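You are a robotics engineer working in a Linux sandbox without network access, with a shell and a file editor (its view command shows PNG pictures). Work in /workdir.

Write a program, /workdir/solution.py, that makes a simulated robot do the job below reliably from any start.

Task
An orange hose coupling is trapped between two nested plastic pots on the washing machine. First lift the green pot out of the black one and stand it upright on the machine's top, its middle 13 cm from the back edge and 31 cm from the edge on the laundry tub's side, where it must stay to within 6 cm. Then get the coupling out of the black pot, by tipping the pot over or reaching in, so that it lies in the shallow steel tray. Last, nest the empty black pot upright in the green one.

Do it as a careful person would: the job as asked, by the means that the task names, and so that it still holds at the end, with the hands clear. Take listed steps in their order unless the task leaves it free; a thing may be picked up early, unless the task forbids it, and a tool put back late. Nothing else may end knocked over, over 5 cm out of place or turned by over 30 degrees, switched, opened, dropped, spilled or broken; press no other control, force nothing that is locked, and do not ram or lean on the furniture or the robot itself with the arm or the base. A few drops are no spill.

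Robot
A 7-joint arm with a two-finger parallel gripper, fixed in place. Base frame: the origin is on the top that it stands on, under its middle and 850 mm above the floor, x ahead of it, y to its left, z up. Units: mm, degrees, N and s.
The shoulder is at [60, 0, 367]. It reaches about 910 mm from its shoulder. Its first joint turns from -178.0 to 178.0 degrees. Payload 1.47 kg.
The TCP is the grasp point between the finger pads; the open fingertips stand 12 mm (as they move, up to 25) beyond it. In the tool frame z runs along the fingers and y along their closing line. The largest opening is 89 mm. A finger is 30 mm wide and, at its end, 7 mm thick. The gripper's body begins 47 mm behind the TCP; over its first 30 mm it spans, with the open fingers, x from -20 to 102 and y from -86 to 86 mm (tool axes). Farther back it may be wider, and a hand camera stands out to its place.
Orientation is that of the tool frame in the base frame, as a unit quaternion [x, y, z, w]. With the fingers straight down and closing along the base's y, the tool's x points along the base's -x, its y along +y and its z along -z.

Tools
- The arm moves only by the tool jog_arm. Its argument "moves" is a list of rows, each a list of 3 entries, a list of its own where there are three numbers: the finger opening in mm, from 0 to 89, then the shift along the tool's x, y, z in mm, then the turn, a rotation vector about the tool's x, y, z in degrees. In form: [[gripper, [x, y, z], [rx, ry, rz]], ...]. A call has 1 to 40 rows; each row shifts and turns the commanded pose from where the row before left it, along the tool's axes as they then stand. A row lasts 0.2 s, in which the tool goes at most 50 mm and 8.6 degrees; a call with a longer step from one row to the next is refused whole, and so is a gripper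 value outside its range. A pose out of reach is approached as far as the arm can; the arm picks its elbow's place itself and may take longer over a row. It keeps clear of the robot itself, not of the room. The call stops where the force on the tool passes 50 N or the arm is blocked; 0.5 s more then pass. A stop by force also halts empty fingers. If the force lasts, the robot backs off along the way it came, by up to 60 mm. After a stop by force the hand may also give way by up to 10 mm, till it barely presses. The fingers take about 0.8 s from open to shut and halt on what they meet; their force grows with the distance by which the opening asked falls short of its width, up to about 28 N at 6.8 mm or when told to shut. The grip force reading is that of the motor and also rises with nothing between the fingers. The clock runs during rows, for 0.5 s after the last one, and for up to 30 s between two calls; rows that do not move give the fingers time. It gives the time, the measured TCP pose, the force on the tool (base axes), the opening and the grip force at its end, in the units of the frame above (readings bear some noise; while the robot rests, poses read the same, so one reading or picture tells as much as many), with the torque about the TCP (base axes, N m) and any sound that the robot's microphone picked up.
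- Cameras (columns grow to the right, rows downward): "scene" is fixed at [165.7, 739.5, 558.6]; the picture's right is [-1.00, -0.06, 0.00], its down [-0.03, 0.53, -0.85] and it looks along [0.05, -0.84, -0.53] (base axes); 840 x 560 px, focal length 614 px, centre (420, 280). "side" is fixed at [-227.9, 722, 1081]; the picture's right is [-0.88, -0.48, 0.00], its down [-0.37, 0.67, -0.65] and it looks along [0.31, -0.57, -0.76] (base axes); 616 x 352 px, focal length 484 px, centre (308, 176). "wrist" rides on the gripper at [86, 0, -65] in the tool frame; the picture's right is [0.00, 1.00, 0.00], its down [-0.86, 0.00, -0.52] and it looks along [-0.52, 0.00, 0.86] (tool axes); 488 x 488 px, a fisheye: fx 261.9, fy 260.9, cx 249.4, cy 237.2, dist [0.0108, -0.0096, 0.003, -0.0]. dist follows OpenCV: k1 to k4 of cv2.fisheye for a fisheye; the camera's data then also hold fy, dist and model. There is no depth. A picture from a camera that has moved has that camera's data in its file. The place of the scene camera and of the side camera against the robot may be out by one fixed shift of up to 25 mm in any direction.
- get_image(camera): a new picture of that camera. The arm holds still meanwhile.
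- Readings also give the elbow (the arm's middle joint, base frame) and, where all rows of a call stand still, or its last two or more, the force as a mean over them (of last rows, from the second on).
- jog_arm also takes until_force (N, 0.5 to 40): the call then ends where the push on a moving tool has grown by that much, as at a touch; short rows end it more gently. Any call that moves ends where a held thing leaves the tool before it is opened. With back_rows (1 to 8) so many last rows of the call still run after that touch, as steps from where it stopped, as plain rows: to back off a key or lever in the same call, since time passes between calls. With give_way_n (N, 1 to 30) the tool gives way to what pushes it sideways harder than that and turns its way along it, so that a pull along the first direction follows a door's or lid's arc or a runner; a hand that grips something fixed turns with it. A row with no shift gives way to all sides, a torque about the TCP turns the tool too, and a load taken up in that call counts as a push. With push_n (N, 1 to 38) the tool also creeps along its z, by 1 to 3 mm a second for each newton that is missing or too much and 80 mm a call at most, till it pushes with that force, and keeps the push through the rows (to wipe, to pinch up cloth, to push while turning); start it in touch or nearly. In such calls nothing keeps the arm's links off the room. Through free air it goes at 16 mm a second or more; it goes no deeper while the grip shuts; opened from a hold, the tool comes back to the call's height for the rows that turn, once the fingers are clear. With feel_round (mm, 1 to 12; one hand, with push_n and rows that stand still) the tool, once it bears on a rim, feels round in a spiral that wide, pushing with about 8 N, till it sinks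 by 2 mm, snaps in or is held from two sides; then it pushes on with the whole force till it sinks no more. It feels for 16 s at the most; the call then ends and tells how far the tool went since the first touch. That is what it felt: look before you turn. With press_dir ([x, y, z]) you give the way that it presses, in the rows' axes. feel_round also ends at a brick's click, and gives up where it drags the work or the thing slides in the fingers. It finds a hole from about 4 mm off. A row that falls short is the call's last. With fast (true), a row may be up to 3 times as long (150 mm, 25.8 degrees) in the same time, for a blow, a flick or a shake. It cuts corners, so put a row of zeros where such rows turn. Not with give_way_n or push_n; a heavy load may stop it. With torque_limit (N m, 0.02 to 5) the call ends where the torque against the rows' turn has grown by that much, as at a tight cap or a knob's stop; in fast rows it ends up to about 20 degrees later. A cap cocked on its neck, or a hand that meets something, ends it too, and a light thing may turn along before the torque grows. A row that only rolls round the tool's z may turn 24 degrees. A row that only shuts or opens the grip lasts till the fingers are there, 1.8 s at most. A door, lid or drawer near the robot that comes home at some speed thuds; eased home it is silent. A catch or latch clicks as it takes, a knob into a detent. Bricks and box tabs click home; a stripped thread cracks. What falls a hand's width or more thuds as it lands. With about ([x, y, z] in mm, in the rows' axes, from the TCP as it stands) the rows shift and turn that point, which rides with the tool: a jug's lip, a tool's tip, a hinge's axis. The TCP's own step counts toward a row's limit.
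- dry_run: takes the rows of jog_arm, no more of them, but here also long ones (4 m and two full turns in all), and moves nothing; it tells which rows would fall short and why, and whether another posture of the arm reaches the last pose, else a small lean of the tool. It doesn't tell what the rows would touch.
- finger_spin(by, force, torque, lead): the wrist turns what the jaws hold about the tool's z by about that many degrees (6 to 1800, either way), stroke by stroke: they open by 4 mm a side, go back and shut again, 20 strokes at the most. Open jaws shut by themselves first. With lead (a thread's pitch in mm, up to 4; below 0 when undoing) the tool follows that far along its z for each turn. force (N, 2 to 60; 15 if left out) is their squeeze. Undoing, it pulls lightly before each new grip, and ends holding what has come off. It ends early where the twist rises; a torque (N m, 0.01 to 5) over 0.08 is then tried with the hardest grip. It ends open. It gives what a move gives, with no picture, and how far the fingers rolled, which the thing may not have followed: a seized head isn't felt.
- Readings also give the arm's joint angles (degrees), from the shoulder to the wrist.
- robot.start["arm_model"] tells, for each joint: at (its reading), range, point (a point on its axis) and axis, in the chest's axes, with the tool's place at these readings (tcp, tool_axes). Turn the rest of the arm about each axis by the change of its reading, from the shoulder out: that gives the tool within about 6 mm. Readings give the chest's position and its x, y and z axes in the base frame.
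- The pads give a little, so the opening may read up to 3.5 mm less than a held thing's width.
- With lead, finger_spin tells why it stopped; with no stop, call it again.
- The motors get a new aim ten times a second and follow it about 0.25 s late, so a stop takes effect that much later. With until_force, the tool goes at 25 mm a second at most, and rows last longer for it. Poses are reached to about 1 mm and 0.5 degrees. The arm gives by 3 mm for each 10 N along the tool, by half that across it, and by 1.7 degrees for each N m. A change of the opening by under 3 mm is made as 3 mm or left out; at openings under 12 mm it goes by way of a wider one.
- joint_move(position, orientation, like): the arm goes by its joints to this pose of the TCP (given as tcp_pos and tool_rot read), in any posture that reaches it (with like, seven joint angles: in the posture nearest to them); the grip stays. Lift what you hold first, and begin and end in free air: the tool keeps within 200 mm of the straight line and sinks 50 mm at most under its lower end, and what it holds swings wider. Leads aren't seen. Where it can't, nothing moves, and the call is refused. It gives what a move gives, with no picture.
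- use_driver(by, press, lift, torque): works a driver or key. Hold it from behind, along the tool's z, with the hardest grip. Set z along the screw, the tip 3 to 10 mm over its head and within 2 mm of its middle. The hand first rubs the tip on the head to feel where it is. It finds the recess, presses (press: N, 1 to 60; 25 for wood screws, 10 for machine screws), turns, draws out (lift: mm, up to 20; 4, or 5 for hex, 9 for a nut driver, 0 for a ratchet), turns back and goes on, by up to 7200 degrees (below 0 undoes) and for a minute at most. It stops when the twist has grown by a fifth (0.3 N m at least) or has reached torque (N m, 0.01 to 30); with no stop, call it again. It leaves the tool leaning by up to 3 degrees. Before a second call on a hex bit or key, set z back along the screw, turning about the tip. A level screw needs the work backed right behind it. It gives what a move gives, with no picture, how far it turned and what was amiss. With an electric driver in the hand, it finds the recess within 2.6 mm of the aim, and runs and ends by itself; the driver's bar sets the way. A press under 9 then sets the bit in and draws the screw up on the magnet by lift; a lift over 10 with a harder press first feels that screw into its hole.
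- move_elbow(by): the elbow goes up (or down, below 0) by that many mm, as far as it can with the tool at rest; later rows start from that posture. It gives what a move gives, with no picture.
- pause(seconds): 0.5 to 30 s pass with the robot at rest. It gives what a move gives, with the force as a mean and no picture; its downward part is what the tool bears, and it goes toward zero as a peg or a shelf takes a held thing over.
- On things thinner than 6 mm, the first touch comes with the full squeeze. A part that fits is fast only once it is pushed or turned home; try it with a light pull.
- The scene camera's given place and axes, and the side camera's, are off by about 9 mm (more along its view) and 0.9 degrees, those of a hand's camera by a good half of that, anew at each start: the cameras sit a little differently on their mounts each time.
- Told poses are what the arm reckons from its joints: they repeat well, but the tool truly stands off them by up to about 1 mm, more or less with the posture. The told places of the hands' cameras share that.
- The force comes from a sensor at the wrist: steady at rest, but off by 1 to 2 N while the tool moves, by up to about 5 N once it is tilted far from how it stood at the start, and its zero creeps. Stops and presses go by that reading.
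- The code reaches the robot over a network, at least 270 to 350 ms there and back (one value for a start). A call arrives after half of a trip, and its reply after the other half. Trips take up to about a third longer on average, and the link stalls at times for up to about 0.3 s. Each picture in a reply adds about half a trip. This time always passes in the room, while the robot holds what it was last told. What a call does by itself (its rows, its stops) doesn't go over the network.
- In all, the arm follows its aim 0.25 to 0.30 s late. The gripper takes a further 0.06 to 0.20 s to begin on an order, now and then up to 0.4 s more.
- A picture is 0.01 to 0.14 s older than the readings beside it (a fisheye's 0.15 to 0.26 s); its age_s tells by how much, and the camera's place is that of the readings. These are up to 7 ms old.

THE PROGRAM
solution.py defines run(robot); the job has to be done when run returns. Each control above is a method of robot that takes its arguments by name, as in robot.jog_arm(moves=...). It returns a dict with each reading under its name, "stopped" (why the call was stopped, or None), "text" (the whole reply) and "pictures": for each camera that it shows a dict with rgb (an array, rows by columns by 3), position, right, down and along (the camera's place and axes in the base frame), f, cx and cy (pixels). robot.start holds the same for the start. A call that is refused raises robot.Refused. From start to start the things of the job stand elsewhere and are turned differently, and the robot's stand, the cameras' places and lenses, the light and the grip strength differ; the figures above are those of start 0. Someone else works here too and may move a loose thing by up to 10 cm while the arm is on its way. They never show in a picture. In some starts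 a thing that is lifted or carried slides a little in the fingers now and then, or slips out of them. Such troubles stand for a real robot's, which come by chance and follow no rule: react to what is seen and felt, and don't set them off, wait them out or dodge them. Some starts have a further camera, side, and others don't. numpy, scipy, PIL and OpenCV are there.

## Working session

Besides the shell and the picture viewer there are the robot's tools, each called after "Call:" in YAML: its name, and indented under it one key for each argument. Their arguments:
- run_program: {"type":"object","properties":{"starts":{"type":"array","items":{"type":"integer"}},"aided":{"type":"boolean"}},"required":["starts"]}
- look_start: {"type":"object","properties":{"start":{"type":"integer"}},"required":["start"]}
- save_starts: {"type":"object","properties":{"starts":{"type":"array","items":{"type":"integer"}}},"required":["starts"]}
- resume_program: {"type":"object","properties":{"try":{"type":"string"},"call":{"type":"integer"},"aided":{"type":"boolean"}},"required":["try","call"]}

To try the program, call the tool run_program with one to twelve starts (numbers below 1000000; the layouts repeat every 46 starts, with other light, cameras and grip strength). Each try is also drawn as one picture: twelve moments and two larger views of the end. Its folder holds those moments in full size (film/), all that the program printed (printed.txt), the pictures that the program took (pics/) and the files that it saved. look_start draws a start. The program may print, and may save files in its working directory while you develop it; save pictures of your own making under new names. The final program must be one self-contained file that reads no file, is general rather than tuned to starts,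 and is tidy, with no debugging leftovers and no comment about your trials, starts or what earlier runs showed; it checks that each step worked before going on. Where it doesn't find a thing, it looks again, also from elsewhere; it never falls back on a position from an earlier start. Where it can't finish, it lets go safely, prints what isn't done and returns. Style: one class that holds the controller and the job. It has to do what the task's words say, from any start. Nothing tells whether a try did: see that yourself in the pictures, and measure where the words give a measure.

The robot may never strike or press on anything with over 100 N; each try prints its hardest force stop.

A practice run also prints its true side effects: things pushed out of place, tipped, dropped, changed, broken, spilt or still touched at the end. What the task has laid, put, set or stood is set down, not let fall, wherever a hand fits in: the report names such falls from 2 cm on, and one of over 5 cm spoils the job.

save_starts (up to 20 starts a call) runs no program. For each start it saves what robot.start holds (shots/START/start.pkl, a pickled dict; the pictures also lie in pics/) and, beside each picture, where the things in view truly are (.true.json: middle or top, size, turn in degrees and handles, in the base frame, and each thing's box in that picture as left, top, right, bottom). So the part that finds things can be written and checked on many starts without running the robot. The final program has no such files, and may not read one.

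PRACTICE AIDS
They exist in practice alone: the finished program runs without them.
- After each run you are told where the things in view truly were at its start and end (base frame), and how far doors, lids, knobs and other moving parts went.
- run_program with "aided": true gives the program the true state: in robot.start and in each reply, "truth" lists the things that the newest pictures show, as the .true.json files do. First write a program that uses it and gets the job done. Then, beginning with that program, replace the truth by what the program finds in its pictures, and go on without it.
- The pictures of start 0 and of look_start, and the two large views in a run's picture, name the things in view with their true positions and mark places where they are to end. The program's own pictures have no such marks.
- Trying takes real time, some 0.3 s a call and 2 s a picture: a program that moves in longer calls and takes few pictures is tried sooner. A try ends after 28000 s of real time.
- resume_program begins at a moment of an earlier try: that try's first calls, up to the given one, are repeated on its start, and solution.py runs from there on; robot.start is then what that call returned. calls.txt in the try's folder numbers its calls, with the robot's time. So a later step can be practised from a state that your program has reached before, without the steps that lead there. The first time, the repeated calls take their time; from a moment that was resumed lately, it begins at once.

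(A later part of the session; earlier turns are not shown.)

Call:
run_program:
  starts: [30,31,32,33,34,35,36,37,38,39,40,41]
  aided: false

```text
start 30: the program ran to its end; ended at 281 s after 108 calls; force stops 0; side effects: none; picture: runs/025_start30/film.png
truly, at the start (base frame, mm): plastic pot middle [214.0, 281.0, 93.0], turned -135.0 degrees; washing machine top top [216.0, -32.0, 0.0], turned -135.0 degrees; parts tray middle [341.0, 140.0, 11.0], turned -135.0 degrees; plastic pot middle [213.0, 281.0, 41.0], turned -135.0 degrees
truly, at the end (base frame, mm): plastic pot middle [310.0, -143.0, 41.0], turned 141.0 degrees; washing machine top top [216.0, -32.0, 0.0], turned -135.0 degrees; hose coupling middle [342.0, 115.0, 20.0], turned -82.0 degrees; parts tray middle [341.0, 140.0, 11.0], turned -135.0 degrees; plastic pot middle [310.0, -143.0, 68.0], turned 147.0 degrees; hex nut middle [310.0, 124.0, 8.0], turned -96.0 degrees; hex nut middle [345.0, 138.0, 8.0], turned -116.0 degrees; hex nut middle [358.0, 172.0, 8.0], turned -135.0 degrees
truly, parts that move: washing machine soap drawer slides from 0 (shut) to 200 (open) mm: 0 at the start, 0 to 0 on the way, 0 at the end; washing machine program dial turns from 0 (shut) to 315 (open) degrees: 0 at the start, 0 to 0 on the way, 0 at the end
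Done: the coupling lies in the tray and the black pot is nested in the green one.

start 31: the program ran to its end; ended at 253 s after 105 calls; force stops 0; side effects: none; picture: runs/025_start31/film.png
truly, at the start (base frame, mm): plastic pot middle [233.0, 262.0, 93.0], turned -135.0 degrees; washing machine top top [216.0, -32.0, 0.0], turned -135.0 degrees; parts tray middle [361.0, 120.0, 11.0], turned -135.0 degrees; plastic pot middle [233.0, 262.0, 41.0], turned -135.0 degrees
truly, at the end (base frame, mm): plastic pot middle [308.0, -142.0, 41.0], turned 144.0 degrees; washing machine top top [216.0, -32.0, 0.0], turned -135.0 degrees; hose coupling middle [371.0, 93.0, 19.0], turned 126.0 degrees; parts tray middle [361.0, 120.0, 11.0], turned -135.0 degrees; plastic pot middle [308.0, -142.0, 76.0], turned 166.0 degrees; hex nut middle [331.0, 104.0, 8.0], turned -95.0 degrees; hex nut middle [378.0, 152.0, 8.0], turned -135.0 degrees; hex nut middle [365.0, 117.0, 8.0], turned -114.0 degrees
truly, parts that move: washing machine soap drawer slides from 0 (shut) to 200 (open) mm: 0 at the start, 0 to 0 on the way, 0 at the end; washing machine program dial turns from 0 (shut) to 315 (open) degrees: 0 at the start, 0 to 0 on the way, 0 at the end; cold tap turns from 0 (shut) to 85 (open) degrees: 0 at the start, 0 to 0 on the way, 0 at the end
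Done: the coupling lies in the tray and the black pot is nested in the green one.

start 32: the program ran to its end; ended at 209 s after 84 calls; force stops 0; side effects: none; picture: runs/025_start32/film.png
truly, at the start (base frame, mm): plastic pot middle [250.0, 315.0, 93.0], turned -135.0 degrees; washing machine top top [251.0, 4.0, 0.0], turned -135.0 degrees; parts tray middle [378.0, 174.0, 11.0], turned -135.0 degrees; plastic pot middle [250.0, 315.0, 41.0], turned -135.0 degrees; hex nut middle [395.0, 206.0, 8.0], turned -135.0 degrees
truly, at the end (base frame, mm): plastic pot middle [348.0, -107.0, 41.0], turned 144.0 degrees; washing machine top top [251.0, 4.0, 0.0], turned -135.0 degrees; hose coupling middle [368.0, 200.0, 21.0], turned 131.0 degrees; parts tray middle [377.0, 175.0, 11.0], turned -135.0 degrees; plastic pot middle [348.0, -107.0, 66.0], turned 144.0 degrees; hex nut middle [347.0, 158.0, 8.0], turned -95.0 degrees; hex nut middle [381.0, 172.0, 8.0], turned -115.0 degrees
truly, parts that move: washing machine soap drawer slides from 0 (shut) to 200 (open) mm: 0 at the start, 0 to 0 on the way, 0 at the end; washing machine program dial turns from 0 (shut) to 315 (open) degrees: 0 at the start, 0 to 0 on the way, 0 at the end; cold tap turns from 0 (shut) to 85 (open) degrees: 0 at the start, 0 to 0 on the way, 0 at the end
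Done: the coupling lies in the tray and the black pot is nested in the green one.

start 33: the program ran to its end; ended at 249 s after 97 calls; force stops 0; side effects: none; picture: runs/025_start33/film.png
truly, at the start (base frame, mm): plastic pot middle [259.0, 306.0, 93.0], turned -135.0 degrees; washing machine top top [251.0, 4.0, 0.0], turned -135.0 degrees; parts tray middle [387.0, 165.0, 11.0], turned -135.0 degrees; plastic pot middle [259.0, 306.0, 41.0], turned -135.0 degrees; hand towel middle [280.0, -272.0, 447.0], its own corners [[357.0, -186.0, 334.0], [194.0, -336.0, 339.0], [208.0, -351.0, 332.0], [365.0, -200.0, 338.0]], 6% lying open; sponge middle [500.0, 52.0, 16.0]; hex nut middle [356.0, 149.0, 8.0], turned -95.0 degrees; hex nut middle [391.0, 162.0, 8.0], turned -115.0 degrees; hex nut middle [404.0, 197.0, 8.0], turned -135.0 degrees
truly, at the end (base frame, mm): plastic pot middle [349.0, -100.0, 41.0], turned 154.0 degrees; washing machine top top [251.0, 4.0, 0.0], turned -135.0 degrees; hose coupling middle [394.0, 138.0, 19.0], turned 42.0 degrees; parts tray middle [387.0, 165.0, 11.0], turned -135.0 degrees; plastic pot middle [349.0, -100.0, 68.0], turned 160.0 degrees; hex nut middle [356.0, 149.0, 8.0], turned -95.0 degrees; hex nut middle [391.0, 163.0, 8.0], turned -114.0 degrees
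truly, parts that move: washing machine soap drawer slides from 0 (shut) to 200 (open) mm: 0 at the start, 0 to 0 on the way, 0 at the end; washing machine program dial turns from 0 (shut) to 315 (open) degrees: 0 at the start, 0 to 0 on the way, 0 at the end
Done: the coupling lies in the tray and the black pot is nested in the green one.

start 34: the program ran to its end; ended at 233 s after 89 calls; force stops 0; side effects: none; picture: runs/025_start34/film.png
truly, at the start (base frame, mm): plastic pot middle [262.0, 233.0, 93.0], turned -135.0 degrees; washing machine top top [180.0, 4.0, 0.0], turned -135.0 degrees; parts tray middle [390.0, 91.0, 11.0], turned -135.0 degrees; plastic pot middle [262.0, 233.0, 41.0], turned -135.0 degrees; tap spout middle [759.0, 344.0, 280.0], turned to 0.0 degrees (shut 0.0, open 60.0)
truly, at the end (base frame, mm): plastic pot middle [266.0, -107.0, 41.0], turned 151.0 degrees; washing machine top top [180.0, 4.0, 0.0], turned -135.0 degrees; hose coupling middle [401.0, 65.0, 17.0], turned 113.0 degrees; parts tray middle [390.0, 91.0, 11.0], turned -135.0 degrees; plastic pot middle [267.0, -107.0, 66.0], turned 151.0 degrees; hex nut middle [359.0, 75.0, 8.0], turned -95.0 degrees; hex nut middle [407.0, 123.0, 8.0], turned -135.0 degrees; hex nut middle [394.0, 89.0, 8.0], turned -114.0 degrees
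truly, parts that move: tap spout turns from 0 (shut) to 60 (open) degrees: 0 at the start, 0 to 0 on the way, 0 at the end; washing machine soap drawer slides from 0 (shut) to 200 (open) mm: 0 at the start, 0 to 0 on the way, 0 at the end; washing machine program dial turns from 0 (shut) to 315 (open) degrees: 0 at the start, 0 to 0 on the way, 0 at the end; washing machine power button slides from 0 (shut) to 2 (open) mm: -0 at the start, -0 to -0 on the way, -0 at the end; cold tap turns from 0 (shut) to 85 (open) degrees: 0 at the start, 0 to 0 on the way, 0 at the end
Done: the coupling lies in the tray and the black pot is nested in the green one.

start 35: the program ran to its end; ended at 228 s after 93 calls; force stops 0; side effects: none; picture: runs/025_start35/film.png
truly, at the start (base frame, mm): plastic pot middle [192.0, 235.0, 93.0], turned -135.0 degrees; washing machine top top [216.0, 39.0, 0.0], turned -135.0 degrees; parts tray middle [320.0, 93.0, 11.0], turned -135.0 degrees; plastic pot middle [192.0, 235.0, 41.0], turned -135.0 degrees; hex nut middle [337.0, 125.0, 8.0], turned -135.0 degrees; hex nut middle [324.0, 91.0, 8.0], turned -115.0 degrees; hex nut middle [289.0, 77.0, 8.0], turned -95.0 degrees
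truly, at the end (base frame, mm): plastic pot middle [301.0, -71.0, 41.0], turned 150.0 degrees; washing machine top top [216.0, 39.0, 0.0], turned -135.0 degrees; hose coupling middle [330.0, 66.0, 17.0], turned 114.0 degrees; parts tray middle [320.0, 93.0, 11.0], turned -135.0 degrees; plastic pot middle [301.0, -71.0, 66.0], turned 150.0 degrees; hex nut middle [289.0, 77.0, 8.0], turned -95.0 degrees; hex nut middle [337.0, 125.0, 8.0], turned -135.0 degrees; hex nut middle [324.0, 91.0, 8.0], turned -115.0 degrees
truly, parts that move: washing machine soap drawer slides from 0 (shut) to 200 (open) mm: 0 at the start, 0 to 0 on the way, 0 at the end; washing machine program dial turns from 0 (shut) to 315 (open) degrees: 0 at the start, 0 to 0 on the way, 0 at the end
Done: the coupling lies in the tray and the black pot is nested in the green one.

start 36: the program ran to its end; ended at 219 s after 89 calls; force stops 0; side effects: none; picture: runs/025_start36/film.png
truly, at the start (base frame, mm): plastic pot middle [285.0, 281.0, 93.0], turned -135.0 degrees; washing machine top top [216.0, 39.0, 0.0], turned -135.0 degrees; parts tray middle [412.0, 139.0, 11.0], turned -135.0 degrees; plastic pot middle [285.0, 281.0, 41.0], turned -135.0 degrees; tap spout middle [795.0, 379.0, 280.0], turned to 0.0 degrees (shut 0.0, open 60.0); hex nut middle [430.0, 171.0, 8.0], turned -135.0 degrees; hex nut middle [416.0, 137.0, 8.0], turned -115.0 degrees; hex nut middle [382.0, 123.0, 8.0], turned -95.0 degrees
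truly, at the end (base frame, mm): plastic pot middle [301.0, -76.0, 41.0], turned 162.0 degrees; washing machine top top [216.0, 39.0, 0.0], turned -135.0 degrees; hose coupling middle [428.0, 115.0, 17.0], turned 103.0 degrees; parts tray middle [414.0, 140.0, 11.0], turned -135.0 degrees; plastic pot middle [301.0, -76.0, 66.0], turned 162.0 degrees; hand towel middle [244.0, -236.0, 447.0], its own corners [[322.0, -151.0, 334.0], [159.0, -301.0, 339.0], [173.0, -316.0, 332.0], [330.0, -165.0, 338.0]], 6% lying open; hex nut middle [383.0, 123.0, 8.0], turned -95.0 degrees
truly, parts that move: tap spout turns from 0 (shut) to 60 (open) degrees: 0 at the start, 0 to 0 on the way, 0 at the end; washing machine soap drawer slides from 0 (shut) to 200 (open) mm: 0 at the start, 0 to 0 on the way, 0 at the end; washing machine program dial turns from 0 (shut) to 315 (open) degrees: 0 at the start, 0 to 0 on the way, 0 at the end
Done: the coupling lies in the tray and the black pot is nested in the green one.

start 37: the program ran to its end; ended at 257 s after 109 calls; force stops 0; side effects: none; picture: runs/025_start37/film.png
truly, at the start (base frame, mm): plastic pot middle [216.0, 188.0, 93.0], turned -135.0 degrees; washing machine top top [216.0, -32.0, 0.0], turned -135.0 degrees; parts tray middle [344.0, 47.0, 11.0], turned -135.0 degrees; plastic pot middle [216.0, 188.0, 41.0], turned -135.0 degrees; sponge middle [457.0, -66.0, 16.0]; hex nut middle [361.0, 79.0, 8.0], turned -135.0 degrees; hex nut middle [348.0, 44.0, 8.0], turned -115.0 degrees; hex nut middle [313.0, 30.0, 8.0], turned -95.0 degrees; tap spout middle [795.0, 308.0, 280.0], turned to 0.0 degrees (shut 0.0, open 60.0)
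truly, at the end (base frame, mm): plastic pot middle [305.0, -138.0, 41.0], turned 152.0 degrees; washing machine top top [216.0, -32.0, 0.0], turned -135.0 degrees; hose coupling middle [352.0, 19.0, 19.0], turned 134.0 degrees; parts tray middle [344.0, 46.0, 11.0], turned -135.0 degrees; plastic pot middle [305.0, -138.0, 67.0], turned 155.0 degrees; hex nut middle [361.0, 78.0, 8.0], turned -135.0 degrees; hex nut middle [313.0, 30.0, 8.0], turned -95.0 degrees; hex nut middle [348.0, 44.0, 8.0], turned -114.0 degrees
truly, parts that move: tap spout turns from 0 (shut) to 60 (open) degrees: 0 at the start, 0 to 0 on the way, 0 at the end; washing machine soap drawer slides from 0 (shut) to 200 (open) mm: 0 at the start, 0 to 0 on the way, 0 at the end; washing machine program dial turns from 0 (shut) to 315 (open) degrees: 0 at the start, 0 to 0 on the way, 0 at the end
Done: the coupling lies in the tray and the black pot is nested in the green one.

start 38: the program ran to its end; ended at 221 s after 90 calls; force stops 0; side effects: none; picture: runs/025_start38/film.png
truly, at the start (base frame, mm): plastic pot middle [238.0, 257.0, 93.0], turned -135.0 degrees; washing machine top top [216.0, -32.0, 0.0], turned -135.0 degrees; parts tray middle [366.0, 115.0, 11.0], turned -135.0 degrees; plastic pot middle [238.0, 257.0, 41.0], turned -135.0 degrees; tap spout middle [795.0, 308.0, 280.0], turned to 0.0 degrees (shut 0.0, open 60.0); hex nut middle [383.0, 147.0, 8.0], turned -135.0 degrees; hex nut middle [370.0, 113.0, 8.0], turned -115.0 degrees
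truly, at the end (base frame, mm): plastic pot middle [310.0, -145.0, 41.0], turned 138.0 degrees; washing machine top top [216.0, -32.0, 0.0], turned -135.0 degrees; hose coupling middle [376.0, 88.0, 19.0], turned 128.0 degrees; parts tray middle [366.0, 115.0, 11.0], turned -135.0 degrees; plastic pot middle [310.0, -144.0, 66.0], turned 138.0 degrees; hex nut middle [335.0, 99.0, 8.0], turned -95.0 degrees; hex nut middle [383.0, 147.0, 8.0], turned -135.0 degrees; hex nut middle [370.0, 113.0, 8.0], turned -115.0 degrees
truly, parts that move: tap spout turns from 0 (shut) to 60 (open) degrees: 0 at the start, 0 to 0 on the way, 0 at the end; washing machine soap drawer slides from 0 (shut) to 200 (open) mm: 0 at the start, 0 to 0 on the way, 0 at the end; washing machine program dial turns from 0 (shut) to 315 (open) degrees: 0 at the start, 0 to 0 on the way, 0 at the end; cold tap turns from 0 (shut) to 85 (open) degrees: 0 at the start, 0 to 0 on the way, 0 at the end
Done: the coupling lies in the tray and the black pot is nested in the green one.

start 39: the program ran to its end; ended at 219 s after 87 calls; force stops 0; side effects: none; picture: runs/025_start39/film.png
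truly, at the start (base frame, mm): plastic pot middle [237.0, 209.0, 93.0], turned -135.0 degrees; washing machine top top [216.0, -32.0, 0.0], turned -135.0 degrees; parts tray middle [364.0, 67.0, 11.0], turned -135.0 degrees; plastic pot middle [237.0, 209.0, 41.0], turned -135.0 degrees; hand towel middle [244.0, -307.0, 447.0], its own corners [[322.0, -221.0, 334.0], [159.0, -371.0, 339.0], [173.0, -387.0, 332.0], [330.0, -235.0, 338.0]], 6% lying open
truly, at the end (base frame, mm): plastic pot middle [307.0, -144.0, 41.0], turned 147.0 degrees; washing machine top top [216.0, -32.0, 0.0], turned -135.0 degrees; hose coupling middle [377.0, 42.0, 17.0], turned 105.0 degrees; parts tray middle [364.0, 67.0, 11.0], turned -135.0 degrees; plastic pot middle [308.0, -143.0, 66.0], turned 147.0 degrees; hex nut middle [334.0, 51.0, 8.0], turned -95.0 degrees; hex nut middle [382.0, 99.0, 8.0], turned -135.0 degrees
truly, parts that move: washing machine soap drawer slides from 0 (shut) to 200 (open) mm: 0 at the start, 0 to 0 on the way, 0 at the end; washing machine program dial turns from 0 (shut) to 315 (open) degrees: 0 at the start, 0 to 0 on the way, 0 at the end; washing machine power button slides from 0 (shut) to 2 (open) mm: -0 at the start, -0 to -0 on the way, -0 at the end; cold tap turns from 0 (shut) to 85 (open) degrees: 0 at the start, 0 to 0 on the way, 0 at the end
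Done: the coupling lies in the tray and the black pot is nested in the green one.

start 40: the program ran to its end; ended at 222 s after 90 calls; force stops 0; side effects: none; picture: runs/025_start40/film.png
truly, at the start (base frame, mm): plastic pot middle [214.0, 185.0, 93.0], turned -135.0 degrees; washing machine top top [251.0, 4.0, 0.0], turned -135.0 degrees; parts tray middle [341.0, 44.0, 11.0], turned -135.0 degrees; plastic pot middle [214.0, 185.0, 41.0], turned -135.0 degrees
truly, at the end (base frame, mm): plastic pot middle [333.0, -100.0, 41.0], turned 162.0 degrees; washing machine top top [251.0, 4.0, 0.0], turned -135.0 degrees; hose coupling middle [352.0, 17.0, 17.0], turned 114.0 degrees; parts tray middle [342.0, 43.0, 11.0], turned -135.0 degrees; plastic pot middle [333.0, -100.0, 68.0], turned 167.0 degrees; hex nut middle [359.0, 75.0, 8.0], turned -135.0 degrees; hex nut middle [311.0, 27.0, 8.0], turned -95.0 degrees
truly, parts that move: washing machine soap drawer slides from 0 (shut) to 200 (open) mm: 0 at the start, 0 to 0 on the way, 0 at the end; washing machine program dial turns from 0 (shut) to 315 (open) degrees: 0 at the start, 0 to 0 on the way, 0 at the end
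Done: the coupling lies in the tray and the black pot is nested in the green one.

start 41: the program ran to its end; ended at 228 s after 90 calls; force stops 0; side effects: none; picture: runs/025_start41/film.png
truly, at the start (base frame, mm): plastic pot middle [236.0, 259.0, 93.0], turned -135.0 degrees; washing machine top top [216.0, -32.0, 0.0], turned -135.0 degrees; parts tray middle [363.0, 117.0, 11.0], turned -135.0 degrees; plastic pot middle [236.0, 259.0, 41.0], turned -135.0 degrees; hand towel middle [244.0, -307.0, 447.0], its own corners [[322.0, -221.0, 334.0], [159.0, -371.0, 339.0], [173.0, -387.0, 332.0], [330.0, -235.0, 338.0]], 6% lying open
truly, at the end (base frame, mm): plastic pot middle [306.0, -147.0, 41.0], turned 139.0 degrees; washing machine top top [216.0, -32.0, 0.0], turned -135.0 degrees; hose coupling middle [374.0, 90.0, 17.0], turned 114.0 degrees; parts tray middle [364.0, 117.0, 11.0], turned -135.0 degrees; plastic pot middle [306.0, -147.0, 66.0], turned 139.0 degrees; hex nut middle [333.0, 101.0, 8.0], turned -95.0 degrees; hex nut middle [381.0, 149.0, 8.0], turned -135.0 degrees; hex nut middle [368.0, 115.0, 8.0], turned -114.0 degrees
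truly, parts that move: washing machine soap drawer slides from 0 (shut) to 200 (open) mm: 0 at the start, 0 to 0 on the way, 0 at the end; washing machine program dial turns from 0 (shut) to 315 (open) degrees: 0 at the start, 0 to 0 on the way, 0 at the end; cold tap turns from 0 (shut) to 85 (open) degrees: 0 at the start, 0 to 0 on the way, 0 at the end
Done: the coupling lies in the tray and the black pot is nested in the green one.
```

```bash
cd /workdir && ls && ls runs | tail -20 && ls runs/025_start30 && wc -l solution.py && md5sum solution.py
```

```text
build.sh
dev
pics
runs
shots
solution.py
src
src_008
src_011
src_013
src_017
src_019
src_021
start0
tool_list.py
023_start1
023_start24
023_start29
023_start8
024_start0
024_start1
024_start14
024_start8
025_start30
025_start31
025_start32
025_start33
025_start34
025_start35
025_start36
025_start37
025_start38
025_start39
025_start40
025_start41
calls.txt
film
film.png
pics
printed.txt
solution.py
1295 solution.py
01f96459aacb4e69c76173f94ca6fda3  solution.py
```

```bash
cd /workdir && for s in 30 31 33 37; do echo == $s; cat runs/025_start$s/printed.txt; md5sum runs/025_start$s/solution.py; wc -l runs/025_start$s/calls.txt; done; cat runs/025_start30/calls.txt | cut -c1-200
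```

```text
== 30
Done: the coupling lies in the tray and the black pot is nested in the green one.
01f96459aacb4e69c76173f94ca6fda3  runs/025_start30/solution.py
108 runs/025_start30/calls.txt
== 31
Done: the coupling lies in the tray and the black pot is nested in the green one.
01f96459aacb4e69c76173f94ca6fda3  runs/025_start31/solution.py
105 runs/025_start31/calls.txt
== 33
Done: the coupling lies in the tray and the black pot is nested in the green one.
01f96459aacb4e69c76173f94ca6fda3  runs/025_start33/solution.py
97 runs/025_start33/calls.txt
== 37
Done: the coupling lies in the tray and the black pot is nested in the green one.
01f96459aacb4e69c76173f94ca6fda3  runs/025_start37/solution.py
109 runs/025_start37/calls.txt
1 2.9 s jog_arm
2 5.4 s jog_arm
3 6.9 s joint_move
4 8.2 s jog_arm
5 9.5 s jog_arm
6 9.8 s get_image
7 16.0 s jog_arm
8 17.9 s jog_arm
9 18.2 s get_image
10 24.5 s jog_arm
11 26.4 s jog_arm
12 26.8 s get_image
13 29.0 s jog_arm
14 29.3 s get_image
15 32.0 s jog_arm
16 33.9 s jog_arm
17 34.2 s get_image
18 36.9 s jog_arm
19 38.8 s jog_arm
20 39.1 s get_image
21 51.7 s jog_arm
22 53.9 s jog_arm
23 56.0 s jog_arm
24 56.3 s get_image
25 61.3 s jog_arm
26 63.0 s jog_arm
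27 64.5 s jog_arm
28 65.8 s jog_arm
29 70.9 s jog_arm
30 75.2 s jog_arm
31 75.5 s get_image
32 80.2 s jog_arm
33 84.0 s jog_arm
34 85.7 s jog_arm
35 87.6 s jog_arm
36 90.2 s jog_arm
37 90.5 s get_image
38 95.9 s jog_arm
39 99.8 s jog_arm
40 100.2 s get_image
41 105.9 s jog_arm
42 107.8 s jog_arm
43 108.1 s get_image
44 114.0 s jog_arm
45 115.7 s jog_arm
46 117.1 s jog_arm
47 118.9 s jog_arm
48 119.2 s get_image
49 124.4 s jog_arm
50 124.8 s get_image
51 130.9 s jog_arm
52 132.9 s jog_arm
53 133.3 s get_image
54 138.8 s jog_arm
55 140.7 s jog_arm
56 142.7 s jog_arm
57 143.0 s get_image
58 149.2 s jog_arm
59 151.1 s jog_arm
60 151.4 s get_image
61 156.0 s jog_arm
62 157.7 s jog_arm
63 159.2 s jog_arm
64 160.3 s jog_arm
65 164.0 s jog_arm
66 166.4 s jog_arm
67 166.8 s get_image
68 171.1 s jog_arm
69 174.5 s jog_arm
70 181.0 s jog_arm
71 183.3 s pause
72 189.7 s jog_arm
73 192.7 s jog_arm
74 195.4 s jog_arm
75 195.7 s get_image
76 200.1 s jog_arm
77 203.7 s jog_arm
78 205.3 s jog_arm
79 207.4 s jog_arm
80 209.3 s jog_arm
81 211.2 s jog_arm
82 211.5 s get_image
83 219.0 s jog_arm
84 219.4 s get_image
85 222.1 s jog_arm
86 224.0 s jog_arm
87 224.3 s get_image
88 228.9 s jog_arm
89 230.7 s jog_arm
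90 232.2 s jog_arm
91 233.3 s jog_arm
92 237.4 s jog_arm
93 240.5 s jog_arm
94 242.8 s jog_arm
95 243.1 s get_image
96 244.7 s jog_arm
97 247.2 s jog_arm
98 247.5 s get_image
99 252.0 s jog_arm
100 259.6 s jog_arm
101 261.2 s jog_arm
102 263.0 s jog_arm
103 265.6 s jog_arm
104 265.9 s get_image
105 269.5 s jog_arm
106 271.3 s jog_arm
107 271.7 s get_image
108 280.5 s jog_arm
```

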